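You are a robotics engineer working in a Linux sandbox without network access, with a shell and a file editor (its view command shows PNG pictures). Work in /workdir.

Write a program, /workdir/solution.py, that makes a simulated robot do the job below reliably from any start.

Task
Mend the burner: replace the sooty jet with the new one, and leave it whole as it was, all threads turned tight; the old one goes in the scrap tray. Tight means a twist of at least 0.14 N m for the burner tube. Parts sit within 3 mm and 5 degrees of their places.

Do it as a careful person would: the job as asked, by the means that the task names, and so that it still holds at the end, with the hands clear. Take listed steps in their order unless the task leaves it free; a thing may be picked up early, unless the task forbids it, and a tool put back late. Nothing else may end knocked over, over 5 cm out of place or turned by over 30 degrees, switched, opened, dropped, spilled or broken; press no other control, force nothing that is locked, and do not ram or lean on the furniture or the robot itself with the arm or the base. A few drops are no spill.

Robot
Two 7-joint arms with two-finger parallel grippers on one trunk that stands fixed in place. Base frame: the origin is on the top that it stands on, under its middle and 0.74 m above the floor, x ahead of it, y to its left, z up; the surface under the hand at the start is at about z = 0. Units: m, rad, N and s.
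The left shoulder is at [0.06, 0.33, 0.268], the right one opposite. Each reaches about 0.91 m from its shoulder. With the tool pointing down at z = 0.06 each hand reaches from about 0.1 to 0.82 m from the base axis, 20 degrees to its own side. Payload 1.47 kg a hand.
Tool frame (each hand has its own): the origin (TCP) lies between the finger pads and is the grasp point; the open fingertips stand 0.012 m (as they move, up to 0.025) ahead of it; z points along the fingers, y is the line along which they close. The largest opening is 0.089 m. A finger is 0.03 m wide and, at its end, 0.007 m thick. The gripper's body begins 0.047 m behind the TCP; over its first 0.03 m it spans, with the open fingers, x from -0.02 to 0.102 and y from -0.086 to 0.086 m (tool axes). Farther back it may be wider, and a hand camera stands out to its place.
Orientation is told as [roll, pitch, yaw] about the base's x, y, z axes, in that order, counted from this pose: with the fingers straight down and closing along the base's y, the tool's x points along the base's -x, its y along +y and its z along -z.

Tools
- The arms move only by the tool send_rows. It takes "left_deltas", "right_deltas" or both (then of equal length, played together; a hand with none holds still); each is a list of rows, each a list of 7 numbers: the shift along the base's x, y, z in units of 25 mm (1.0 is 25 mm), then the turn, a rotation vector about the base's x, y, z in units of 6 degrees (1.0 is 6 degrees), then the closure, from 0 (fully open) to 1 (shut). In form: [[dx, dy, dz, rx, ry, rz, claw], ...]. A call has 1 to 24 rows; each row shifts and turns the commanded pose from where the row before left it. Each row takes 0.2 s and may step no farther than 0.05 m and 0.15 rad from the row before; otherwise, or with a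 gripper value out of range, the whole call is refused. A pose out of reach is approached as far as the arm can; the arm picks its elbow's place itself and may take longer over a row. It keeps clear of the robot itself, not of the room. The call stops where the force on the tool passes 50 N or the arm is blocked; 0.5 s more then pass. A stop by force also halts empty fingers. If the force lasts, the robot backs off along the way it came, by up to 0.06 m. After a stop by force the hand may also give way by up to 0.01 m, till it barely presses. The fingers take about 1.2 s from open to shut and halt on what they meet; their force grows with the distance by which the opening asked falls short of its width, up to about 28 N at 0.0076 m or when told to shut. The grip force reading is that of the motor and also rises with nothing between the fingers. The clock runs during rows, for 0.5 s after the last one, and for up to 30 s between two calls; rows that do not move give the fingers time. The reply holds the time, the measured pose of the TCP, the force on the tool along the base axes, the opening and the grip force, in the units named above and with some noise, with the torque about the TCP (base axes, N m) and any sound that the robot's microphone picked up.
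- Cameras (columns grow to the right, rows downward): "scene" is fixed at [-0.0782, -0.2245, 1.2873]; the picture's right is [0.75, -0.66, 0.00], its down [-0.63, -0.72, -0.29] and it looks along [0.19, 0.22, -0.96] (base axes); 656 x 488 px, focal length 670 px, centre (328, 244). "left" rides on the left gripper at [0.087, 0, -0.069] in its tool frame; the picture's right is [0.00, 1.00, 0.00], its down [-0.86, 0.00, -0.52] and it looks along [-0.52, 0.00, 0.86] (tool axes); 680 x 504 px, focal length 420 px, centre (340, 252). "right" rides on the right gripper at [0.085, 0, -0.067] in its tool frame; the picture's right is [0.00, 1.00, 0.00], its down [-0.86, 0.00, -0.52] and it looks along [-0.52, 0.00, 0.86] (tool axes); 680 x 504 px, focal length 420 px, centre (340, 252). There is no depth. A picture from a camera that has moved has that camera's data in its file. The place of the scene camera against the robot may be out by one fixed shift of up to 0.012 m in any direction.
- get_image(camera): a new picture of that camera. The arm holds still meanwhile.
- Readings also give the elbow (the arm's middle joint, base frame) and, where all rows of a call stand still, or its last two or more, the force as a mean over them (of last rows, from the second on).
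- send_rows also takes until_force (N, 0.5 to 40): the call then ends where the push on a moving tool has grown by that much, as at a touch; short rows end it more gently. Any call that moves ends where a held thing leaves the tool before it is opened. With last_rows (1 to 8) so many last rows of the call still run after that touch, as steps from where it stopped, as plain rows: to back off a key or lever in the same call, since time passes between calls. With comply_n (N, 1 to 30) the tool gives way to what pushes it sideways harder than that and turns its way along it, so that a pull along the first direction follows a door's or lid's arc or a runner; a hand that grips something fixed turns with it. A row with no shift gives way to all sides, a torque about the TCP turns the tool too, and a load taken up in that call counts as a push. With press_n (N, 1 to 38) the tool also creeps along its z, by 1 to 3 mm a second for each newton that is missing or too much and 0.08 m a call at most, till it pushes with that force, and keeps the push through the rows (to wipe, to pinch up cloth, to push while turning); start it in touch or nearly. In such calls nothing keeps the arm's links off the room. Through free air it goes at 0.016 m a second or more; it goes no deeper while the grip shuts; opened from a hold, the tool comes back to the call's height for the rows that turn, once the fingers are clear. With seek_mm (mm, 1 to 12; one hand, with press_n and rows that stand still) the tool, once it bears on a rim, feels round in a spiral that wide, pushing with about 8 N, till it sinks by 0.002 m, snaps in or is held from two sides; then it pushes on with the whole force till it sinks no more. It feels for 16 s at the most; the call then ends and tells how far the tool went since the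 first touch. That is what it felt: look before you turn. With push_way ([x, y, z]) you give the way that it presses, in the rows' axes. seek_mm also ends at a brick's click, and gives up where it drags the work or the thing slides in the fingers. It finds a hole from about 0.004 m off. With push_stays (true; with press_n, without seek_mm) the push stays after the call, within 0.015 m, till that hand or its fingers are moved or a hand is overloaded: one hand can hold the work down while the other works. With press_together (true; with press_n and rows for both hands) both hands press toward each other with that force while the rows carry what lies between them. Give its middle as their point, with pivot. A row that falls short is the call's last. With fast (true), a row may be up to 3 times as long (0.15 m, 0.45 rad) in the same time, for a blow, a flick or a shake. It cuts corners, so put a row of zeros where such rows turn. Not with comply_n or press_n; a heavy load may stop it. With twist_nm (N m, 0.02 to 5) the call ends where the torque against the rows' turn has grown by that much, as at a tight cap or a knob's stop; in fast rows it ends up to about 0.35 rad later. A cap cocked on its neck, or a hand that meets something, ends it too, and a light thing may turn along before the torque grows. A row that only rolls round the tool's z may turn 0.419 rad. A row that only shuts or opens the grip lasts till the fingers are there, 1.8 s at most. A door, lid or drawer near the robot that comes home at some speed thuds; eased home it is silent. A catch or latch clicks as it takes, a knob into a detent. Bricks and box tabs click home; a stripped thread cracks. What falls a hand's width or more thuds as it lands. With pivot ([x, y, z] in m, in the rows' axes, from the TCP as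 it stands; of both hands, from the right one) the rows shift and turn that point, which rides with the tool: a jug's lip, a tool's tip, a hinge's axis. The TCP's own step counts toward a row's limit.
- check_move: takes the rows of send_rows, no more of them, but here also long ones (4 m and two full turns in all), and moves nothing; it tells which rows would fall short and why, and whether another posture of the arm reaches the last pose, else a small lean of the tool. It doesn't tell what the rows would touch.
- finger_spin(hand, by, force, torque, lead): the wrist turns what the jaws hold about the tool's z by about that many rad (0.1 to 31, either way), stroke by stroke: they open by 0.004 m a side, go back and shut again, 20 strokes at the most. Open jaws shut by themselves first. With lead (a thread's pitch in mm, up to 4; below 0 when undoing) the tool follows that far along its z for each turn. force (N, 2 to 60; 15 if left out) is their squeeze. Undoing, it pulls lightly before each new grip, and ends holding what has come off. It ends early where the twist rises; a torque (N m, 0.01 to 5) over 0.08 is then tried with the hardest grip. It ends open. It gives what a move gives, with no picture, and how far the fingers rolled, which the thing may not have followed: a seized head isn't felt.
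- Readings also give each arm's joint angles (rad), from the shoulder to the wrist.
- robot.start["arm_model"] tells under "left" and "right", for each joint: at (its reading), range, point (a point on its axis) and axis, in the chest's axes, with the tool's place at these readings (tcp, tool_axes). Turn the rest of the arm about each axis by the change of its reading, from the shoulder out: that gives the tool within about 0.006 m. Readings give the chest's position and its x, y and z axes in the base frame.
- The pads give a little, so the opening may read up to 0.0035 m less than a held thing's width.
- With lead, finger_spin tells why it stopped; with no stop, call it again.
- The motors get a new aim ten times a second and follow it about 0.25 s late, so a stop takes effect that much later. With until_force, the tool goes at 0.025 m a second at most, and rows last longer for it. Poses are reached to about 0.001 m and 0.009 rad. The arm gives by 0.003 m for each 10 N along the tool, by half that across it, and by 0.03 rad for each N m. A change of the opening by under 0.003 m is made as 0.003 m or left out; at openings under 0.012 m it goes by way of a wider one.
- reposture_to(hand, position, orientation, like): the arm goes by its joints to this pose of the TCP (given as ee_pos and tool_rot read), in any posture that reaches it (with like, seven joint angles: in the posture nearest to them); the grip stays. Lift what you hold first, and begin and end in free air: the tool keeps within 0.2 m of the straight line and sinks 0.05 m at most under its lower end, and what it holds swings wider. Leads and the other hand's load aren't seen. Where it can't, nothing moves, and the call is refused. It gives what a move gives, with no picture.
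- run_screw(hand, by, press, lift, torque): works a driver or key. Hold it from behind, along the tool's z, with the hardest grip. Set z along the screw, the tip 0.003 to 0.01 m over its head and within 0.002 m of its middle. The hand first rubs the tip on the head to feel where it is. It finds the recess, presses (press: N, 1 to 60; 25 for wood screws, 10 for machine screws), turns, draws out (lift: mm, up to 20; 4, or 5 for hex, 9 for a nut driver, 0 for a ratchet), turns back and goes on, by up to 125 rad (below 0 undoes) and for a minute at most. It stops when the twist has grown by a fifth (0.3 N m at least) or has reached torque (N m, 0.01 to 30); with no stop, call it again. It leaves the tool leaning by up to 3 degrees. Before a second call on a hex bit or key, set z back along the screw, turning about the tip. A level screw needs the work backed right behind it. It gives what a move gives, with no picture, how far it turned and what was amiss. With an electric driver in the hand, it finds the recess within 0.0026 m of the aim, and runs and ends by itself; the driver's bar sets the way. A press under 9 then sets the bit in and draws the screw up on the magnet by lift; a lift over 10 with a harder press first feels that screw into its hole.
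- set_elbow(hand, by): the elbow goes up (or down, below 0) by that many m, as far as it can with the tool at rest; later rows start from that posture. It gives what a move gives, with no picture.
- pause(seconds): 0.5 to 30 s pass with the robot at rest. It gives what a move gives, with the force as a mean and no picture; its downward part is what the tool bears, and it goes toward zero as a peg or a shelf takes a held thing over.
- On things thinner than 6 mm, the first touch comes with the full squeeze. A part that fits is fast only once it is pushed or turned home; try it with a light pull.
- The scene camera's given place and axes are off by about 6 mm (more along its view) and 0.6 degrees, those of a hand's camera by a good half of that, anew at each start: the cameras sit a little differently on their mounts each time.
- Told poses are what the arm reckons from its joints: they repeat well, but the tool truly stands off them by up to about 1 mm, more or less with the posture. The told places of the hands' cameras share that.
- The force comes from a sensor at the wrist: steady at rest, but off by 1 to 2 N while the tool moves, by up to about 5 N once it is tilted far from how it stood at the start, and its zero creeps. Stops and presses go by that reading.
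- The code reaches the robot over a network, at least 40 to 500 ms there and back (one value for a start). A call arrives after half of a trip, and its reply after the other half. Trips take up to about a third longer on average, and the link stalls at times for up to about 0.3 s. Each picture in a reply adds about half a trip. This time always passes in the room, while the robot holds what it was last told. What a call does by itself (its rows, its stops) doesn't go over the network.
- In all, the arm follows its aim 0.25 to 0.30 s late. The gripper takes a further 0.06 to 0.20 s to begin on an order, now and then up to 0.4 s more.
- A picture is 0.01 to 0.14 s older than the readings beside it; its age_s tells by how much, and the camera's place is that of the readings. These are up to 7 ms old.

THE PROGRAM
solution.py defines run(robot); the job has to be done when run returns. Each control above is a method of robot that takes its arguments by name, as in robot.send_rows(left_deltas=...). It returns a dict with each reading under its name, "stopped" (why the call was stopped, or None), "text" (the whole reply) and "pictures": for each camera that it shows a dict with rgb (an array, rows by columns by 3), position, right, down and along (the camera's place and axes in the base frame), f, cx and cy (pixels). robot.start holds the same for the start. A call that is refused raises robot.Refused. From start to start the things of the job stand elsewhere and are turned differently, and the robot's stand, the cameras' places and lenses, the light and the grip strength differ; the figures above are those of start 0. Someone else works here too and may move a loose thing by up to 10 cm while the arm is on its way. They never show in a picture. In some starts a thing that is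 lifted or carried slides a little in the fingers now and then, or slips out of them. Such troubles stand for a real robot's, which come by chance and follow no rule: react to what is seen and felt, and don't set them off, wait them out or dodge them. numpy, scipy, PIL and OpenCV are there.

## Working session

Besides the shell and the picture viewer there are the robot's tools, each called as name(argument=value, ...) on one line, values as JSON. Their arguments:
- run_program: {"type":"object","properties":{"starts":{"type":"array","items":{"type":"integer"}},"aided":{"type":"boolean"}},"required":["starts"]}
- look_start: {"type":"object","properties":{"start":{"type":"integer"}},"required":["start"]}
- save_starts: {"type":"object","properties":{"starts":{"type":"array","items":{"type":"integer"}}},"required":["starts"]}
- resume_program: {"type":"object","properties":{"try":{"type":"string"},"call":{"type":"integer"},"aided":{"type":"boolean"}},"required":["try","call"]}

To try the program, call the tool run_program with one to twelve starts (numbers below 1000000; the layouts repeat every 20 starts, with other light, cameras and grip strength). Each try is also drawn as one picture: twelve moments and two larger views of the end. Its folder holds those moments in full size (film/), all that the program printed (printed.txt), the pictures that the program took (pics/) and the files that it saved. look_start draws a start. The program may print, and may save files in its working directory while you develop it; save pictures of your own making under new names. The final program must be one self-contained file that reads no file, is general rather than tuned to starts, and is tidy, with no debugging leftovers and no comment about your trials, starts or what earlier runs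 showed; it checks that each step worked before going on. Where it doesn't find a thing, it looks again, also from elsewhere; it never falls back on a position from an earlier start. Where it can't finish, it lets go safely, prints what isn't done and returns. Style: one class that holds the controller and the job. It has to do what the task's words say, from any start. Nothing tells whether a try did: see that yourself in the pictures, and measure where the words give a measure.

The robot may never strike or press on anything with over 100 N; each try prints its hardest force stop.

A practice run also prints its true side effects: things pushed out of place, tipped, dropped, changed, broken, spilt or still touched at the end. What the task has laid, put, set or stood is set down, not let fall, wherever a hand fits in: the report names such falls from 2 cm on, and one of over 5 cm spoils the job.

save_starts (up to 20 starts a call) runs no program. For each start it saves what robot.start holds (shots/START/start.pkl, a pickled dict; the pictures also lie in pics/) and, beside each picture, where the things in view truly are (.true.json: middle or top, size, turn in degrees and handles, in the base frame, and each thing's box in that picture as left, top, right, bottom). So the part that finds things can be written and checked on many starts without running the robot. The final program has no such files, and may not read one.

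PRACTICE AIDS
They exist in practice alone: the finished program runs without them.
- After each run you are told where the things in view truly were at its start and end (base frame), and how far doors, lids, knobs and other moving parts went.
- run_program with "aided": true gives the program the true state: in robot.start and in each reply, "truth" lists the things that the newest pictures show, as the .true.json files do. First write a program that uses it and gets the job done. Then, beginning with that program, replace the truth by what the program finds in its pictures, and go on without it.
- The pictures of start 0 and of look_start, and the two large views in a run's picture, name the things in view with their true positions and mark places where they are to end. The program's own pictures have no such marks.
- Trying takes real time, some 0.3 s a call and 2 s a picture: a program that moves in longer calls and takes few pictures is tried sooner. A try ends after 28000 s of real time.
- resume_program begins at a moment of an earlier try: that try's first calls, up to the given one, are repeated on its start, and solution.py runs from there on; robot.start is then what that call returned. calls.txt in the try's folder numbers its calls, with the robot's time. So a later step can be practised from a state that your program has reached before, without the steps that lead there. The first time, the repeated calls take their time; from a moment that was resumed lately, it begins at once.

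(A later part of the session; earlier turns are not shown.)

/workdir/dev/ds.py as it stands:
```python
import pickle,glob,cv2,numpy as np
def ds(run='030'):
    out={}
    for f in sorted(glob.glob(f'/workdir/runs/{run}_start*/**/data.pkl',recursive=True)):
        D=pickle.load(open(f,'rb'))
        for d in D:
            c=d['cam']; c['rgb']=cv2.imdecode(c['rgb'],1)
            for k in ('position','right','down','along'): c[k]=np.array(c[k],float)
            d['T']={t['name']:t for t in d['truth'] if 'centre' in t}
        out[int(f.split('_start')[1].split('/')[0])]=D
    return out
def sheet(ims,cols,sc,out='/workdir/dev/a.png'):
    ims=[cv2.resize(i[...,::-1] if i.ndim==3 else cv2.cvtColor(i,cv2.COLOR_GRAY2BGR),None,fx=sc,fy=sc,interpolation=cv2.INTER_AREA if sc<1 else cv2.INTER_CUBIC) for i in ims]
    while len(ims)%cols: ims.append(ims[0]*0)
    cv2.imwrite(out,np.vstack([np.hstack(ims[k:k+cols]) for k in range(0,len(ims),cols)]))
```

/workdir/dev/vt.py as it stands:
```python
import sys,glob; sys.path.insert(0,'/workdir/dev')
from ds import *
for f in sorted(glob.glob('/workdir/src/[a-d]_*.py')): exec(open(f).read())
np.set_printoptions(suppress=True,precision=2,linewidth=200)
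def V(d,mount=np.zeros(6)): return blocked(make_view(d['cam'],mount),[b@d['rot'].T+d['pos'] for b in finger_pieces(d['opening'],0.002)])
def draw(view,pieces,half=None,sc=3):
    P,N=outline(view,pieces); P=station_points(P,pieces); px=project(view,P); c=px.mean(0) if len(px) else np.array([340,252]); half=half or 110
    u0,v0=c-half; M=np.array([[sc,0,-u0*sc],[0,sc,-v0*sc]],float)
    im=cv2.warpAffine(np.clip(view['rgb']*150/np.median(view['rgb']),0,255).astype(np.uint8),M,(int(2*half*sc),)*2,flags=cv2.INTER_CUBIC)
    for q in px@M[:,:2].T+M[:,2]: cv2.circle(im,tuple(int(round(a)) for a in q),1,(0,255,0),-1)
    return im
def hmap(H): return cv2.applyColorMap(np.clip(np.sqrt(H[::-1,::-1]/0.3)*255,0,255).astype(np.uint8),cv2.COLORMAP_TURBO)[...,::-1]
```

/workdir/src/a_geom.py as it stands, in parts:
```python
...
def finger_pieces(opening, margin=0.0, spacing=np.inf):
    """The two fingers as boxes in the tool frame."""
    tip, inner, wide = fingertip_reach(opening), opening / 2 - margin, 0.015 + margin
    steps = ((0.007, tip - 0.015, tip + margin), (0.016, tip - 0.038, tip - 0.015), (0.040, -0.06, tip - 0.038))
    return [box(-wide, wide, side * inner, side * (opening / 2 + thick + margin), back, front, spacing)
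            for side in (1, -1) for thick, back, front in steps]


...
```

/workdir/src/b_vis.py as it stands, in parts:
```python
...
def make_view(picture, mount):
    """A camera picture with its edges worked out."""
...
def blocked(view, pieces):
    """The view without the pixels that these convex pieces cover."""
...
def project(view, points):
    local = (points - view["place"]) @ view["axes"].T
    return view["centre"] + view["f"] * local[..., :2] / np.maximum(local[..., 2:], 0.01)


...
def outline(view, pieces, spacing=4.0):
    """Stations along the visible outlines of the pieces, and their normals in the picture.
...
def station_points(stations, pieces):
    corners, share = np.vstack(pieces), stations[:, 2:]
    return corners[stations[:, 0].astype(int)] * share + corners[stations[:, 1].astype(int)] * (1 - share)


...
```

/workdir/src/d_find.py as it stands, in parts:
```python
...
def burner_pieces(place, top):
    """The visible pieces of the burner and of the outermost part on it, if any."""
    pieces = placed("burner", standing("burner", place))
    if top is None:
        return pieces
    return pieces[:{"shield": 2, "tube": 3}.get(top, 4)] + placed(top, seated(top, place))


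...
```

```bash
            self.confirm("burner", [self.look()], span=0.004)
            jet = seated("old jet", self.parts["burner"])
            self.close_on("old jet", jet, grasp_pose("old jet", jet, *grasp[3:]))
            self.fitted.remove("old jet")
            self.move("right", raised(self.aim["right"], 0.03), step=0.004)
        finally:
            self.set_opening("left", FULL_OPENING)
            self.sync("left")
            self.move("left", behind(0.16))
            self.park("left")

    def scrap_old_jet(self):
        name = "old jet"
        if name in self.fitted:
            self.pull_old_jet()
        elif not self.held:
            if self.in_tray():
                return
            heading, pitch = self.parts[name][3:]
            yaws = (heading, heading + 180) if abs(pitch) < 45 else YAWS
            ways = [(yaw, tilt) for tilt in (0, 15, -15, 30) for yaw in yaws]
            if not self.pick(name, ways):
                self.lay_anew(name)
                raise Setback("the old jet had to be laid anew")
        tilt = self.aim["right"][4] if abs(self.grip[2] - self.aim["right"][4] - 90) > 45 else self.grip[2] - 90

        def in_tray(yaw):
            return raised(self.resting(self.parts["tray"] * [1, 1, 0, 0, 0], yaw, tilt), 0.004)

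        goal = self.choose("right", [in_tray(yaw) for yaw in YAWS], HANDLING[name]["opening"], 0.04, ("tray",))
        if goal is None:
            raise Setback("the hand does not get at the tray")
        self.travel("right", raised(goal, 0.04))
        self.confirm("tray", [self.look()], span=0.012)
        goal = unwound("right", in_tray(goal[3]))
        self.move("right", raised(goal, 0.02))
        self.feel("right", raised(goal, -0.005), force=2.5, step=0.003)
        self.release("right", HANDLING[name]["opening"])
        self.move("right", raised(self.aim["right"], 0.06))
        tray = self.parts["tray"]
        self.parts[name], quality = match([self.look()], name, rest_poses(name, tray, 0.004), 0.03)
        self.note("in tray", name, self.parts[name], quality, [])
        if quality < LEAST_QUALITY[name] or not self.in_tray():
            raise Setback("the old jet is not seen in the tray", name)

    def in_tray(self):
        return np.abs((self.parts["old jet"] - self.parts["tray"])[:3] @ part_axes(self.parts["tray"])).max() < 0.038

    def start_new_jet(self):
        """Stand the new jet in the mouth of the socket."""
        name = "new jet"
        if not self.held:
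            self.find(name)
            self.take_to_stand(name)
        seat = self.line_up(range(0, 360, 15), hover=0.026)
        self.feel("right", seat, step=0.002)
        self.press(7)
        if self.aim["right"][2] - seat[2] > 0.0075:
            self.press(8, seek_mm=4)
        self.press(1)
        if self.aim["right"][2] - seat[2] > 0.0085:
            raise Setback("the new jet did not find its socket")
        self.release("right", HANDLING[name]["opening"])
        self.move("right", raised(self.aim["right"], 0.04))
        del self.parts[name]
        self.fitted.append(name)

    def fit_new_jet(self):
        name = "new jet"
        if name not in self.fitted:
            self.start_new_jet()
        hover, opening = 0.045, HANDLING[name]["opening"]
        jet = seated(name, self.parts["burner"])
        grasp = self.choose("right", [grasp_pose(name, jet, yaw, 0) for yaw in YAWS], opening, hover, self.own(name))
        if grasp is None:
            raise Setback("the hand does not get at the new jet")
        self.travel("right", raised(grasp, hover))
        view = self.look()
        self.confirm("burner", [view])
        height, quality = self.height_in_seat(name, [view])
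        if quality < LEAST_QUALITY[name]:
            self.fitted.remove(name)
            raise Setback("the new jet does not stand in its socket", name)
        jet = raised(seated(name, self.parts["burner"]), height)
        self.close_on(name, jet, grasp_pose(name, jet, grasp[3], 0))
        for force in (18, 24, 30):
            self.press(force, 1.6)
            if "snap" in self.state["text"]:
                break
        self.press(1)
        self.release("right", opening)
        self.move("right", raised(grasp, hover))
        view = self.look()
        self.confirm("burner", [view])
        if self.height_in_seat(name, [view])[0] > 0.0025:
            raise Setback("the new jet is not home")

    def screw_on_tube(self):
        low, high = self.roll_range()
        if "tube" not in self.fitted:
            self.take_from_above("tube")
            seat = self.line_up([high, high - 60, high - 120], hover=0.050)
            self.move("right", raised(seat, 0.03))
            self.feel("right", seat, step=0.003)
            self.press(10)
            if self.aim["right"][2] - seat[2] > 0.008:
                self.press(10, seek_mm=4)
            del self.parts["tube"]
            self.fitted.append("tube")
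        elif not self.pick("tube", [(high, 0)]):
            raise Setback("the hand does not get at the tube")
        for _ in range(int(2400 / (high - low + 1)) + 2):
            self.press(10)
            free = self.roll(low - self.aim["right"][3], rate=15, press_n=10, comply_n=2, twist_nm=0.08)
            if not free and self.tighten(low - 25):
                break
            self.press(1, 0.6)
            self.regrip_tube(high)
        else:
            raise Setback("the tube does not get tight")
        self.press(1)
        self.release("right", HANDLING["tube"]["opening"])
        self.move("right", raised(self.aim["right"], 0.05))
        view = self.look()
        self.confirm("burner", [view])
        if self.height_in_seat("tube", [view])[0] > 0.0025:
            raise Setback("the tube is not home")

    def tighten(self, limit):
        """Turn on in small steps while reading the twist; tells whether the tube is tight."""
        torques = []
        while len(torques) < 12 and self.aim["right"][3] > limit:
            self.roll(-4, press_n=10, comply_n=2)
            torques.append(self.state["right_ft_torque"][2])
            if len(torques) > 1 and min(torques[-2:]) >= TIGHT_TORQUE:
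                break
        self.note("torques", torques)
        return len(torques) > 1 and min(torques[-2:]) >= (TIGHT_TORQUE if len(torques) < 12 else 0.18)

    def put_shield_back(self):
        name = "shield"
        self.take_from_above(name)
        vanes = vane_bearing([self.last_view], self.parts[name])
        yaw = self.aim["right"][3] + wrap(self.vanes - vanes, 120)
        seat = self.line_up([yaw, yaw + 120, yaw - 120], hover=0.105)
        self.move("right", raised(seat, 0.098))
        self.feel("right", raised(seat, -0.004), step=0.005)
        self.press(4)
        if self.aim["right"][2] - seat[2] > 0.003:
            self.press(8, seek_mm=5)
        self.press(1)
        self.release("right", HANDLING[name]["opening"])
        self.move("right", raised(self.aim["right"], 0.07))
        del self.parts[name]
        self.fitted.append(name)
        view = self.look()
        self.confirm("burner", [view])
        if self.height_in_seat(name, [view])[0] > 0.0025:
            raise Setback("the shield is not home")

    # -- The job --------------------------------------------------------------------------------

    def attempt(self, step):
        """Do a step, and after a setback look again and take it up where it stands."""
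        missing = []
        for tries_left in reversed(range(TRIES)):
            try:
                while missing:
                    self.find(missing[-1])
                    missing.pop()
                return step()
            except Setback as setback:
                print(f"Setback: {setback}.")
                if not tries_left:
                    raise
                missing += [name for name in setback.parts if name not in missing]
        return None

    def run(self):
        steps = [("find the parts", self.survey),
                 ("take the wind shield off", self.take_off_shield),
                 ("unscrew the burner tube", self.take_off_tube),
                 ("put the sooty jet in the scrap tray", self.scrap_old_jet),
                 ("fit the new jet", self.fit_new_jet),
                 ("screw the burner tube on tight", self.screw_on_tube),
                 ("put the wind shield back", self.put_shield_back)]
        try:
            while steps:
                self.attempt(steps[0][1])
                steps.pop(0)
            print("The burner is mended.")
        except (Setback, self.robot.Refused):
            print("Not done: " + "; ".join(what for what, _ in steps) + ".")
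        self.move("right", raised(self.aim["right"], 0.33 - self.aim["right"][2]))


def run(robot):
    BurnerRepair(robot).run()
E
python - <<'E'
s=open('/workdir/src/a_geom.py').read()
s=s.replace('import functools','import contextlib\nimport functools').replace('from scipy.spatial.transform','from scipy.spatial import cKDTree\nfrom scipy.spatial.transform')
open('/workdir/src/a_geom.py','w').write(s)
s=open('/workdir/src/c_room.py').read()
s=s.replace('''def peaks(''','''def footprints(parts):
    """The cells of the table that the parts cover, with their shadows."""
    cells = np.zeros(GROUND.shape[:2], np.uint8)
    for name, pose in parts.items():
        corners = (np.vstack(placed(name, pose)) - ROOM_CORNER)[:, [1, 0]] / CELL
        cv2.fillConvexPoly(cells, cv2.convexHull(np.round(corners).astype(np.int32)), 1)
    return ndimage.binary_dilation(cells, np.ones((3, 3)), iterations=2)


def peaks(''')
open('/workdir/src/c_room.py','w').write(s)
s=open('/workdir/src/e_job.py').read()
s=s.replace('''        return blocked(view, [piece @ axes.T + pose[:3] for piece in fingers])''','''        self.last_view = blocked(view, [piece @ axes.T + pose[:3] for piece in fingers])
        return self.last_view''')
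open('/workdir/src/e_job.py','w').write(s)
E
cat > dev/hook.py <<'E'


# ---- development hook
import pickle, time, traceback
np.set_printoptions(suppress=True, precision=1, linewidth=200)
TN = {"shield": "wind shield", "tube": "burner tube", "old jet": "sooty jet", "new jet": "new jet", "burner": "bench burner", "tray": "scrap tray"}
class Tap:
    def __init__(s, r): s.r = r; s.start = r.start; s.Refused = r.Refused; s.truth = {}; s.log = []; s.pics = []; s.t = 0; s.job = None
    def __getattr__(s, n):
        def f(**k):
            o = getattr(s.r, n)(**k); s.t = o.get('time_s', s.t)
            for t in o.get('truth', []):
                if 'centre' in t: s.truth[t['name']] = t
            if n == 'get_image':
                c = dict(o['pictures']['right']); c['rgb'] = cv2.imencode('.png', c['rgb'])[1]; j = s.job
                s.pics.append(dict(cam=c, truth=o.get('truth', []), pos=j.measured('right')[0][:3], rot=j.measured('right')[1], opening=j.state['right_opening'], mount=j.mount.copy(), held=j.held, grip=j.grip, fitted=list(j.fitted), parts=dict(j.parts), t=s.t))
                s.say(f'pic {len(s.pics)-1}')
            elif n == 'check_move':
                if 'every row' not in o['text']: s.say('check: ' + o['text'][:150])
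            else:
                h = 'left' if 'left_deltas' in k else 'right'; x = [l for l in o['text'].split('\n') if not l.startswith(('left_', 'right_', 'time_s', 'chest', 'right joints', 'left joints'))]
                s.say(f"{h[0]} n{len(k.get(h+'_deltas',[]))} {({a:b for a,b in k.items() if 'deltas' not in a and a!='push_way'}) or ''} p={np.array(o[h+'_ee_pos'])*1000} r={np.degrees(o[h+'_tool_rot'])} F={o[h+'_wrist_force']} Tz={o[h+'_ft_torque'][2]} op={o[h+'_opening']*1000:.1f} q7={np.degrees(o[h+'_joint angles'][6]):.0f} " + ' | '.join(x)[:160])
            return o
        return f
    def say(s, x): s.log.append(f'{s.t:6.1f} {x}')
class Dev(BurnerRepair):
    def err(s, name, pose):
        t = s.robot.truth.get(TN[name])
        if t is None or pose is None: return ''
        return f"err {(pose[:3]-t['centre'])*1000} true yaw {t['yaw']} tilt {t['tilt']}"
    def note(s, what, name=None, pose=None, q=0, views=None, before=None):
        if what == 'torques': s.robot.say(f'# torques {name}'); return
        s.robot.say(f"# {what} {name} {None if pose is None else pose*[1e3,1e3,1e3,1,1]} q={q:.2f} {s.err(name,pose)}" + ('' if before is None else f' BEFORE {s.err(name,before)}'))
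    def attempt(s, step):
        s.robot.say('## ' + step.__name__)
        if step.__name__ == STOP: raise KeyboardInterrupt
        def wrapped():
            try: return step()
            except Setback as e: s.robot.say(f'#! {e}'); raise
        return super().attempt(wrapped)
    def find(s, name, *a):
        try: return super().find(name, *a)
        except Setback as e: s.robot.say(f'#! {e}'); raise
STOP = None
def run(robot):
    tap = Tap(robot); job = tap.job = Dev(tap)
    try: job.run()
    except KeyboardInterrupt: pass
    except Exception: print(traceback.format_exc()[-900:])
    print('t', tap.t)
    open('log.txt', 'w').write('\n'.join(tap.log) + '\n')
    pickle.dump(dict(pics=tap.pics, heights=job.heights, grey=job.grey, parts=job.parts, kept=job.kept_free), open('data.pkl', 'wb'))
E
cat > dev/b.sh <<'E'
#!/bin/bash
# build solution.py with the development hook; extra lines from $1
cd /workdir; cat src/[a-e]_*.py dev/hook.py > solution.py; echo "$1" >> solution.py; python -c "import ast;ast.parse(open('solution.py').read())"
E
chmod +x dev/b.sh; dev/b.sh; wc -l solution.py; python -m pyflakes solution.py 2>&1 | head; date
```

```text
1417 solution.py
python3.13: No module named pyflakes
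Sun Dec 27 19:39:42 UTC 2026
```

run_program(starts=[116], aided=true)

```text
start 116: the program ran to its end; ended at 756 s after 616 calls; force stops 0; side effects: none; picture: runs/031_start116/film.png
truly, at the start (base frame, m): wind shield middle [0.335, 0.145, 0.109], turned -90.0 degrees; new jet middle [0.221, -0.048, 0.006], turned -104.0 degrees; burner tube middle [0.335, 0.145, 0.104], turned -90.0 degrees; scrap tray top [0.265, 0.305, 0.004], turned -90.0 degrees; bench burner middle [0.335, 0.145, 0.038], turned -90.0 degrees; small gas can middle [0.315, -0.135, 0.07], turned -90.0 degrees; burner leaflet middle [0.616, 0.111, 0.133], turned -90.0 degrees; scrap tray middle [0.265, 0.305, 0.009], turned -90.0 degrees
truly, at the end (base frame, m): wind shield middle [0.186, 0.104, 0.051], turned -90.0 degrees; new jet middle [0.221, -0.048, 0.006], turned -104.0 degrees; burner tube middle [0.425, -0.076, 0.04], turned 104.0 degrees; sooty jet middle [0.333, 0.132, 0.081], turned -96.0 degrees; scrap tray top [0.265, 0.305, 0.004], turned -90.0 degrees; refill leaflet middle [0.614, -0.345, 0.133], turned -90.0 degrees; small gas can middle [0.315, -0.135, 0.07], turned -90.0 degrees; middling adapter nozzle middle [0.245, -0.34, 0.02], turned -90.0 degrees; thick adapter nozzle middle [0.245, -0.38, 0.02], turned -90.0 degrees; thumbtack middle [0.245, -0.215, 0.016], turned -90.0 degrees; empty lighter middle [0.387, -0.535, 0.007], turned 3.0 degrees; empty lighter middle [0.311, -0.535, 0.007], turned -5.0 degrees; scrap tray middle [0.265, 0.305, 0.009], turned -90.0 degrees; empty lighter middle [0.249, -0.535, 0.007], turned 6.0 degrees
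Setback: the burner is not where it was.
Setback: the burner is not where it was.
Setback: the burner is not where it was.
Setback: the burner is not where it was.
Setback: the burner is not where it was.
Setback: the burner was not found.
Setback: the burner was not found.
Setback: the burner was not found.
Setback: the burner was not found.
Setback: the burner is not where it was.
Setback: the burner was not found.
Setback: the burner was not found.
Not done: put the sooty jet in the scrap tray; fit the new jet; screw the burner tube on tight; put the wind shield back.
t 756.0
```

```bash
cd /workdir; f=$(find runs/031_start116 -name log.txt); echo $f; head -150 $f | cut -c1-190 | grep -v "pic [0-9]*$"
```

```text
runs/031_start116/log.txt
   0.0 ## survey
   0.8 l n1 {'fast': True} p=[333.8 424.6 363.6] r=[0.  0.  0.1] F=[0.0, 0.0, -0.1] Tz=-0.01 op=88.7 q7=151 
   1.6 r n1 {'fast': True} p=[389.2  45.9 340.1] r=[0. 0. 0.] F=[0.0, -0.1, -0.2] Tz=0.0 op=88.7 q7=-131 
   4.2 l n10 {'fast': True} p=[249.7 579.8 329.2] r=[   0.2   -0.2 -127.2] F=[0.1, -0.4, -0.5] Tz=0.0 op=88.7 q7=18 
   6.8 r n9 {'fast': True} p=[ 300.1 -220.5  330.4] r=[ -0.1  19.9 -30.2] F=[-0.3, 0.0, 0.1] Tz=-0.01 op=88.7 q7=-131 
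   9.5 r n6 {'fast': True} p=[300.7  19.7 329.7] r=[  0.   20.2 -20. ] F=[-0.1, 0.0, 0.3] Tz=0.0 op=88.7 q7=-117 
  11.6 r n6 {'fast': True} p=[260.1 249.8 330.3] r=[ -0.2  19.9 -40.2] F=[-0.2, 0.2, 0.2] Tz=0.0 op=88.7 q7=-76 
  14.1 r n5 {'fast': True} p=[180.2 170.5 330.3] r=[   0.3   20.1 -109.8] F=[-0.4, 0.1, -0.1] Tz=-0.02 op=88.7 q7=6 
  16.1 r n6 {'fast': True} p=[219.8 -59.7 328.7] r=[  -0.1   20.1 -109.9] F=[0.2, -0.1, 0.0] Tz=0.01 op=88.7 q7=-14 
  18.4 r n8 {'fast': True} p=[ 520.8 -119.8  329.8] r=[  0.   14.9 179.7] F=[-0.2, -0.3, -0.2] Tz=-0.01 op=88.7 q7=31 
  20.6 r n7 {'fast': True} p=[470.7 151.  330.4] r=[   0.2   19.9 -160. ] F=[-0.2, 0.1, -0.3] Tz=-0.01 op=88.7 q7=40 
  20.6 # survey burner [334.5 146.8  38.    0.   90. ] q=0.61 err [-0.5  1.8  0. ] true yaw -90.0 tilt 0
  26.1 r n7  p=[362.2 163.3 199.1] r=[  -0.1    9.9 -150. ] F=[-0.2, -0.2, 0.1] Tz=0.0 op=88.7 q7=37 
  28.6 r n8  p=[362.5 131.3 199. ] r=[ -0.1  10.3 150.1] F=[-0.2, 0.1, 0.0] Tz=0.0 op=88.7 q7=97 
  32.9 r n17  p=[335.5 179.8 199.1] r=[  0.2   9.9 -90.2] F=[-0.4, 0.0, 0.0] Tz=-0.01 op=88.7 q7=-27 
  32.9 # calibrated burner [334.9 145.9  38.    0.   90. ] q=0.59 err [-0.1  0.9  0. ] true yaw -90.0 tilt 0
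  32.9 ## take_off_shield
  41.1 r n3  p=[336.4 146.5 204.1] r=[  0.    0.1 -89.8] F=[-0.3, 0.1, -0.3] Tz=0.01 op=80.0 q7=-25 
  41.1 # confirm burner [334.7 146.9  38.    0.   90. ] q=0.62 err [-0.3  1.9  0. ] true yaw -90.0 tilt 0
  42.1 r n1  p=[335.5 147.9 190. ] r=[ -0.1   0.1 -89.8] F=[-0.1, 0.0, 0.0] Tz=0.0 op=80.0 q7=-25 
  44.9 r n11 {'until_force': 3.0} p=[335.4 147.8 135.1] r=[ -0.1   0.1 -89.8] F=[0.1, 0.0, -0.3] Tz=-0.01 op=80.0 q7=-24 
  46.9 r n1  p=[335.4 147.7 135.5] r=[ -0.1   0.1 -89.8] F=[-0.3, 0.4, 0.2] Tz=0.0 op=54.8 q7=-24 
  50.1 r n11  p=[186.  106.2 102.4] r=[ -0.1   0.1 -89.8] F=[-0.2, 0.2, -1.0] Tz=0.0 op=54.8 q7=-12 
  52.8 r n11 {'until_force': 2.5} p=[185.6 106.8  77.7] r=[ -0.1   0.1 -89.7] F=[-0.3, 0.1, 0.3] Tz=0.01 op=54.8 q7=-10 stopped in row 11 (right hand): the force on the tool changed by as mu
  54.2 r n1  p=[185.6 106.8  77.6] r=[ -0.1   0.1 -89.7] F=[-0.3, 0.1, 0.1] Tz=0.0 op=80.0 q7=-10 
  55.2 r n2  p=[185.8 106.8 146. ] r=[  0.    0.2 -89.7] F=[-0.1, -0.1, -0.2] Tz=0.0 op=80.0 q7=-15 
  55.2 # confirm shield [185.6 106.3  51.    0.   90. ] q=0.51 err [-0.4  2.3  0. ] true yaw -90.0 tilt 0
  55.2 ## take_off_tube
  60.9 r n24  p=[335.7 146.4 191.1] r=[  0.1   0.1 108. ] F=[-0.2, -0.1, -0.1] Tz=0.0 op=46.1 q7=135 
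  60.9 # confirm burner [335.3 144.8  38.    0.   90. ] q=0.53 err [ 0.3 -0.2  0. ] true yaw -90.0 tilt 0
  61.9 r n1  p=[336.8 144.7 177.2] r=[  0.2   0.1 107.8] F=[-0.1, 0.0, 0.0] Tz=-0.01 op=46.1 q7=135 
  63.9 r n7 {'until_force': 3.0} p=[335.6 144.2 142.3] r=[  0.2   0.2 107.9] F=[-0.1, 0.2, 0.2] Tz=0.01 op=46.1 q7=136 
  65.3 r n1  p=[335.4 144.2 142.4] r=[  0.2   0.1 107.9] F=[-2.3, -1.2, 0.6] Tz=0.02 op=28.7 q7=136 
  66.9 r n5 {'press_n': 10, 'comply_n': 2} p=[335.3 144.2 142.4] r=[  0.1   0.  107.9] F=[-0.4, 1.5, 7.4] Tz=-0.01 op=28.7 q7=136 
  70.1 r n12 {'press_n': 10, 'comply_n': 2} p=[334.4 144.7 143.6] r=[ 0.3  0.2 11.7] F=[-2.6, 0.6, 10.8] Tz=-0.03 op=28.7 q7=-112 
  71.7 r n5 {'press_n': 1, 'comply_n': 2} p=[334.3 144.6 143.6] r=[ 0.3  0.2 11.8] F=[-0.5, 2.8, 2.9] Tz=0.02 op=28.7 q7=-112 
  73.1 r n6 {'until_force': 4.5} p=[333.9 142.2 143.6] r=[-0.3  0.3 11.8] F=[-0.8, -3.0, 0.5] Tz=0.02 op=28.7 q7=-112 stopped in row 4 (right hand): the force on the tool changed by as much 
  74.3 r n1  p=[333.4 143.3 143.9] r=[-0.3  0.3 11.8] F=[-0.2, 0.1, -0.1] Tz=0.0 op=45.5 q7=-112 
  77.3 r n12  p=[333.5 143.2 143.9] r=[  0.2   0.3 108. ] F=[0.1, 0.1, -0.3] Tz=0.0 op=45.5 q7=135 
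  77.3 # confirm burner [335.  141.6  38.    0.   90. ] q=0.36 err [ 0.  -0.4  0. ] true yaw -92.0 tilt 0
  77.3 #! the burner is not where it was
  81.8 r n18  p=[470.3 149.6 329.4] r=[   0.5   20.  -159.6] F=[-0.1, -0.1, -0.4] Tz=0.01 op=45.5 q7=41 
  84.0 r n7 {'fast': True} p=[ 519.1 -121.2  330. ] r=[   0.4   14.9 -179.6] F=[-0.2, 0.0, 0.1] Tz=0.0 op=45.5 q7=29 
  86.3 r n8 {'fast': True} p=[219.4 -61.4 329.1] r=[   0.5   19.9 -109.8] F=[0.0, 0.0, -0.3] Tz=0.0 op=45.5 q7=-21 
  89.1 r n6 {'fast': True} p=[179.6 168.3 329.4] r=[   0.3   19.8 -110. ] F=[-0.1, 0.2, -0.1] Tz=-0.01 op=45.5 q7=4 
  90.8 r n5 {'fast': True} p=[259.2 248.9 330. ] r=[  0.1  19.9 -39.5] F=[-0.1, 0.1, -0.1] Tz=0.01 op=45.5 q7=-73 
  93.6 r n6 {'fast': True} p=[299.3  20.1 328.9] r=[  0.1  20.  -19.8] F=[-0.4, -0.2, 0.0] Tz=-0.02 op=45.5 q7=-119 
  95.6 r n6 {'fast': True} p=[ 299.  -221.   329.5] r=[  0.3  20.1 -29.8] F=[-0.2, 0.3, 0.2] Tz=0.02 op=45.5 q7=-138 
 101.1 r n15  p=[309.  157.6 149. ] r=[  0.3   9.9 -29.6] F=[-0.2, -0.1, 0.2] Tz=0.0 op=45.5 q7=-89 
 104.1 r n10  p=[335.8 173.9 148.2] r=[  0.2  10.1 -89.7] F=[-0.3, -0.4, -0.2] Tz=0.0 op=45.5 q7=-29 
 104.1 # confirm burner [334.9 141.5  38.    0.   90. ] q=0.46 err [-0.1 -0.5  0. ] true yaw -92.0 tilt 0
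 109.8 r n24  p=[336.8 140.9 190.1] r=[  0.1   0.  107.9] F=[-0.3, 0.1, 0.2] Tz=0.01 op=45.5 q7=132 
 109.8 # confirm burner [335.2 141.2  38.    0.   90. ] q=0.49 err [ 0.2 -0.8  0. ] true yaw -92.0 tilt 0
 110.8 r n1  p=[336.6 141.3 176.8] r=[  0.1   0.  108. ] F=[-0.2, -0.1, 0.0] Tz=0.01 op=45.5 q7=132 
 112.8 r n7 {'until_force': 3.0} p=[336.6 140.8 141.7] r=[  0.1   0.  108. ] F=[-0.5, 0.1, 0.4] Tz=0.0 op=45.5 q7=132 
 114.2 r n1  p=[335.3 140.8 141.8] r=[  0.2   0.  108.1] F=[-2.3, -1.6, 0.8] Tz=-0.01 op=28.4 q7=132 
 115.9 r n5 {'press_n': 10, 'comply_n': 2} p=[335.3 140.8 141.7] r=[  0.2   0.  108.1] F=[-1.8, -2.2, 8.6] Tz=-0.01 op=28.4 q7=132 
 119.1 r n12 {'press_n': 10, 'comply_n': 2} p=[333.7 141.1 142.7] r=[ 0.3  0.  12.1] F=[-1.8, 0.3, 10.6] Tz=-0.03 op=28.4 q7=-119 
 120.7 r n5 {'press_n': 1, 'comply_n': 2} p=[333.6 141.  142.7] r=[ 0.3  0.  12.4] F=[-1.5, 2.4, 2.3] Tz=-0.01 op=28.4 q7=-119 
 122.2 r n6 {'until_force': 4.5} p=[334.5 138.4 142.9] r=[ 0.  -0.1 11.8] F=[-0.5, -2.5, 0.0] Tz=0.0 op=28.4 q7=-119 stopped in row 5 (right hand): the force on the tool changed by as much a
 123.4 r n1  p=[334.3 139.3 142.7] r=[-0.1 -0.1 11.8] F=[-0.4, -0.1, 0.0] Tz=-0.01 op=46.4 q7=-119 
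 126.7 r n13  p=[334.3 139.7 142.3] r=[ -0.1   0.4 108.1] F=[-0.5, 0.1, 0.1] Tz=0.0 op=46.4 q7=133 
 126.7 # confirm burner [336.4 137.7  38.    0.   90. ] q=0.42 err [ 1.4 -0.3  0. ] true yaw -93.0 tilt 0
 126.7 #! the burner is not where it was
 131.3 r n18  p=[470.  149.8 330.5] r=[  -0.2   19.9 -160.1] F=[-0.4, 0.1, -0.2] Tz=-0.01 op=46.4 q7=39 
 133.4 r n7 {'fast': True} p=[ 519.2 -120.8  330.1] r=[ -0.5  14.9 179.7] F=[-0.3, -0.1, 0.1] Tz=-0.01 op=46.4 q7=30 
 135.8 r n8 {'fast': True} p=[218.4 -60.6 330.3] r=[   0.    20.2 -110. ] F=[-0.5, 0.2, 0.2] Tz=-0.03 op=46.4 q7=-15 
 137.9 r n6 {'fast': True} p=[178.9 169.2 330.2] r=[  -0.3   19.8 -110. ] F=[-0.2, 0.2, 0.0] Tz=-0.01 op=46.4 q7=6 
 139.7 r n5 {'fast': True} p=[258.7 248.8 329.9] r=[ -0.2  20.2 -39.9] F=[0.0, 0.1, -0.3] Tz=0.0 op=46.4 q7=-76 
 141.7 r n6 {'fast': True} p=[298.7  19.4 330.8] r=[ -0.2  20.1 -20.1] F=[-0.3, 0.0, 0.0] Tz=0.0 op=46.4 q7=-118 
 143.6 r n6 {'fast': True} p=[ 298.6 -220.8  329.8] r=[ -0.1  20.2 -30.1] F=[-0.5, -0.1, 0.1] Tz=-0.01 op=46.4 q7=-132 
 148.3 r n15  p=[308.1 155.1 149.9] r=[ -0.1  10.1 -30. ] F=[-0.1, 0.4, 0.3] Tz=0.01 op=46.4 q7=-93 
 151.4 r n10  p=[335.3 170.5 149.3] r=[ -0.3  10.  -90.3] F=[-0.3, 0.0, 0.2] Tz=0.0 op=46.4 q7=-32 
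 151.4 # confirm burner [335.8 138.3  38.    0.   90. ] q=0.45 err [0.8 0.3 0. ] true yaw -93.0 tilt 0
 157.3 r n24  p=[335.8 137.9 190.8] r=[ -0.1  -0.1 107.1] F=[-0.2, 0.2, 0.1] Tz=0.0 op=46.4 q7=130 
 157.3 # confirm burner [336.1 137.7  38.    0.   90. ] q=0.46 err [ 1.1 -0.3  0. ] true yaw -93.0 tilt 0
 158.4 r n1  p=[336.2 136.9 177.4] r=[ -0.1  -0.1 107.2] F=[-0.4, 0.2, 0.1] Tz=0.01 op=46.4 q7=130 
 160.4 r n7 {'until_force': 3.0} p=[336.2 137.6 142.6] r=[ -0.1  -0.1 107.2] F=[-0.5, 0.1, 0.0] Tz=0.0 op=46.4 q7=130 
 161.8 r n1  p=[335.9 137.5 142.9] r=[ -0.1  -0.1 107.3] F=[-1.6, -0.4, 0.5] Tz=0.02 op=28.4 q7=130 
 163.4 r n5 {'press_n': 10, 'comply_n': 2} p=[335.8 137.5 142.8] r=[ -0.1  -0.2 107.2] F=[-0.7, -0.4, 8.1] Tz=0.01 op=28.4 q7=130 
 166.6 r n12 {'press_n': 10, 'comply_n': 2} p=[334.9 137.9 143.7] r=[ 0.3  0.2 11.2] F=[-3.1, -0.4, 10.6] Tz=-0.03 op=28.4 q7=-123 
 168.2 r n5 {'press_n': 1, 'comply_n': 2} p=[334.8 137.8 143.7] r=[ 0.3  0.1 11.1] F=[0.9, 3.0, 0.6] Tz=0.01 op=28.4 q7=-123 
 169.5 r n6 {'until_force': 4.5} p=[334.1 136.4 143.8] r=[ 0.   0.5 11.1] F=[-1.6, -2.1, 0.6] Tz=0.0 op=28.4 q7=-123 stopped in row 3 (right hand): the force on the tool changed by as much a
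 170.7 r n1  p=[334.3 136.6 143.9] r=[-0.4  0.4 11.1] F=[-0.2, -0.2, 0.0] Tz=0.0 op=46.4 q7=-122 
 173.8 r n12  p=[334.5 136.7 143.5] r=[  0.7   0.2 107.7] F=[-0.4, 0.0, 0.0] Tz=0.0 op=46.4 q7=131 
 173.8 # confirm burner [335.5 136.   38.    0.   90. ] q=0.39 err [ 0.5 -1.   0. ] true yaw -93.0 tilt 0
 173.8 #! the burner is not where it was
 178.2 r n18  p=[469.7 150.1 330.8] r=[  -0.3   20.3 -160. ] F=[-0.3, 0.3, 0.2] Tz=-0.03 op=46.4 q7=37 
 180.4 r n7 {'fast': True} p=[ 518.9 -120.5  330.2] r=[  -0.1   15.2 -179.9] F=[-0.6, -0.1, -0.1] Tz=0.01 op=46.4 q7=31 
 182.8 r n8 {'fast': True} p=[218.9 -60.6 330.4] r=[   0.1   20.2 -110.2] F=[-0.3, 0.0, -0.2] Tz=-0.02 op=46.4 q7=-10 
 184.8 r n6 {'fast': True} p=[178.9 169.7 329.5] r=[  -0.1   20.1 -110.4] F=[-0.1, 0.1, -0.3] Tz=0.0 op=46.4 q7=8 
 186.6 r n5 {'fast': True} p=[259.7 249.6 330.3] r=[ -0.1  20.1 -39.9] F=[-0.3, 0.3, 0.1] Tz=0.0 op=46.4 q7=-78 
 189.3 r n6 {'fast': True} p=[299.1  19.8 329.7] r=[ -0.3  20.  -20.1] F=[-0.4, 0.0, 0.0] Tz=-0.01 op=46.4 q7=-117 
 191.3 r n6 {'fast': True} p=[ 298.8 -220.3  329.8] r=[ -0.1  20.4 -30.1] F=[-0.4, 0.2, -0.1] Tz=0.0 op=46.4 q7=-129 
 196.0 r n15  p=[306.5 155.2 148.5] r=[ -0.2  10.1 -30.2] F=[-0.2, 0.1, 0.1] Tz=0.0 op=46.4 q7=-95 
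 199.2 r n10  p=[332.8 171.1 149. ] r=[ -0.1  10.1 -89.9] F=[-0.2, 0.2, -0.2] Tz=-0.01 op=46.4 q7=-35 
 199.2 # confirm burner [335.3 136.7  38.    0.   90. ] q=0.47 err [ 0.3 -0.3  0. ] true yaw -93.0 tilt 0
 204.9 r n24  p=[335.1 138.4 190.7] r=[ -0.2   0.  107.4] F=[-0.2, 0.1, 0.0] Tz=0.0 op=46.4 q7=128 
 204.9 # confirm burner [335.7 135.7  38.    0.   90. ] q=0.49 err [ 0.7 -1.3  0. ] true yaw -93.0 tilt 0
 205.9 r n1  p=[336.1 137.7 177. ] r=[ -0.2   0.  107.3] F=[-0.7, 0.3, -0.3] Tz=0.01 op=46.4 q7=128 
 207.9 r n7 {'until_force': 3.0} p=[335.6 137.1 141.8] r=[ -0.2   0.  107.3] F=[-0.3, 0.1, 0.0] Tz=0.01 op=46.4 q7=126 
 209.3 r n1  p=[335.1 136.9 142.1] r=[ -0.1   0.  107.4] F=[-2.4, -1.0, 0.4] Tz=0.01 op=28.7 q7=126 
 210.9 r n5 {'press_n': 10, 'comply_n': 2} p=[335.1 136.8 142. ] r=[ -0.2   0.  107.4] F=[-1.1, -0.6, 8.4] Tz=0.02 op=28.7 q7=126 
 214.1 r n12 {'press_n': 10, 'comply_n': 2} p=[335.3 136.7 142.9] r=[ 0.3  0.2 11.4] F=[-0.4, 0.1, 10.5] Tz=-0.04 op=28.7 q7=-127 
```

```bash
cd /workdir; cat > dev/rv.py <<'E'
from vt import *
import glob,re
TN = {"shield": "wind shield", "tube": "burner tube", "old jet": "sooty jet", "new jet": "new jet", "burner": "bench burner", "tray": "scrap tray"}
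def load(run):
    f=glob.glob(f'/workdir/runs/{run}*/data.pkl')[0]; R=pickle.load(open(f,'rb')); R['log']=open(f.replace('data.pkl','log.txt')).read().split('\n')
    for d in R['pics']:
        d['cam']['rgb']=cv2.imdecode(d['cam']['rgb'],1); d['T']={t['name']:t for t in d['truth'] if 'centre' in t}
    return R
def at(R,t): return min(R['pics'],key=lambda d:abs(d['t']-t))
def W(d,m=None): return blocked(make_view(d['cam'],d['mount'] if m is None else m),[b@d['rot'].T+d['pos'] for b in finger_pieces(d['opening'],0 if d['held'] else 0.002)])
def full(view,pieces,sc=1):
    im=np.clip(view['rgb']*140/np.median(view['rgb']),0,255).astype(np.uint8); im=cv2.resize(im,None,fx=sc,fy=sc,interpolation=cv2.INTER_CUBIC)
    if pieces:
        S,N=outline(view,pieces)
        for q in (project(view,station_points(S,pieces))+.5)*sc-.5: cv2.circle(im,tuple(int(round(a)) for a in q),1,(0,255,0),-1)
    return im
E
grep "#" runs/031_start116/log.txt | sed -n '18,44p' | cut -c1-130; cat > /tmp/t.py <<'E'
import sys; sys.path.insert(0,'/workdir/dev')
from rv import *
R=load('031'); ims=[]
ts=[l for l in R['log'] if '## scrap' in l][0].split()[0]; k=[i for i,d in enumerate(R['pics']) if d['t']>float(ts)]
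for d in [at(R,41.1),at(R,60.9),at(R,77.3),R['pics'][k[0]],R['pics'][k[8]],R['pics'][k[9]]]:
    B=np.array(d['T']['bench burner']['centre']); ims.append(draw(W(d),burner_pieces(B,d['fitted'][-1]),half=180,sc=1.5))
sheet(ims,3,1)
E
python /tmp/t.py
```

```text
 173.8 #! the burner is not where it was
 199.2 # confirm burner [335.3 136.7  38.    0.   90. ] q=0.47 err [ 0.3 -0.3  0. ] true yaw -93.0 tilt 0
 204.9 # confirm burner [335.7 135.7  38.    0.   90. ] q=0.49 err [ 0.7 -1.3  0. ] true yaw -93.0 tilt 0
 221.5 # confirm burner [333.8 132.7  38.    0.   90. ] q=0.39 err [ 0.8 -0.3  0. ] true yaw -96.0 tilt 0
 221.5 #! the burner is not where it was
 247.1 # confirm burner [333.1 133.3  38.    0.   90. ] q=0.45 err [0.1 0.3 0. ] true yaw -96.0 tilt 0
 252.8 # confirm burner [334.  132.4  38.    0.   90. ] q=0.49 err [ 1.  -0.6  0. ] true yaw -96.0 tilt 0
 275.5 # confirm tube [424.8 -75.6  40.    0.   90. ] q=0.67 err [-0.2  0.4  0. ] true yaw 104.0 tilt 0
 275.5 ## scrap_old_jet
 287.8 # confirm burner [333.2 132.   38.    0.   90. ] q=0.47 err [ 0.2 -0.   0. ] true yaw -96.0 tilt 0
 293.7 # confirm burner [332.5 132.9  38.    0.   90. ] q=0.38 err [-0.5  0.9  0. ] true yaw -96.0 tilt 0
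 299.9 #! the burner is not where it was
 326.4 # confirm burner [333.6 131.7  38.    0.   90. ] q=0.36 err [ 0.6 -0.3  0. ] true yaw -96.0 tilt 0
 331.7 # confirm burner [ 356.5 -251.1   38.     0.    90. ] q=0.16 err [  23.5 -383.1    0. ] true yaw -96.0 tilt 0
 334.2 # confirm burner [556.9 -22.   38.    0.   90. ] q=0.26 err [ 223.9 -154.     0. ] true yaw -96.0 tilt 0
 357.9 # confirm burner [331.2 133.2  38.    0.   90. ] q=0.37 err [-1.8  1.2  0. ] true yaw -96.0 tilt 0
 363.6 # confirm burner [ 355.7 -240.1   38.     0.    90. ] q=0.15 err [  22.7 -372.1    0. ] true yaw -96.0 tilt 0
 366.1 # confirm burner [557.1 -21.3  38.    0.   90. ] q=0.25 err [ 224.1 -153.3    0. ] true yaw -96.0 tilt 0
 366.1 #! the burner was not found
 388.8 # confirm burner [331.4 133.   38.    0.   90. ] q=0.36 err [-1.6  1.   0. ] true yaw -96.0 tilt 0
 392.8 # confirm burner [332.  133.1  38.    0.   90. ] q=0.36 err [-1.   1.1  0. ] true yaw -96.0 tilt 0
 398.8 # confirm burner [ 355.7 -239.7   38.     0.    90. ] q=0.14 err [  22.7 -371.7    0. ] true yaw -96.0 tilt 0
 425.9 # confirm burner [334.  130.6  38.    0.   90. ] q=0.36 err [ 1.  -1.4  0. ] true yaw -96.0 tilt 0
 431.1 # confirm burner [ 356.7 -250.4   38.     0.    90. ] q=0.16 err [  23.7 -382.4    0. ] true yaw -96.0 tilt 0
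 434.5 # confirm burner [547.9 -28.2  38.    0.   90. ] q=0.20 err [ 214.9 -160.2    0. ] true yaw -96.0 tilt 0
 434.5 #! the burner was not found
 455.9 # confirm burner [331.7 133.1  38.    0.   90. ] q=0.37 err [-1.3  1.1  0. ] true yaw -96.0 tilt 0Traceback (most recent call last):
  File "/tmp/t.py", line 6, in <module>
    B=np.array(d['T']['bench burner']['centre']); ims.append(draw(W(d),burner_pieces(B,d['fitted'][-1]),half=180,sc=1.5))
               ~~~~~~^^^^^^^^^^^^^^^^
KeyError: 'bench burner'
```

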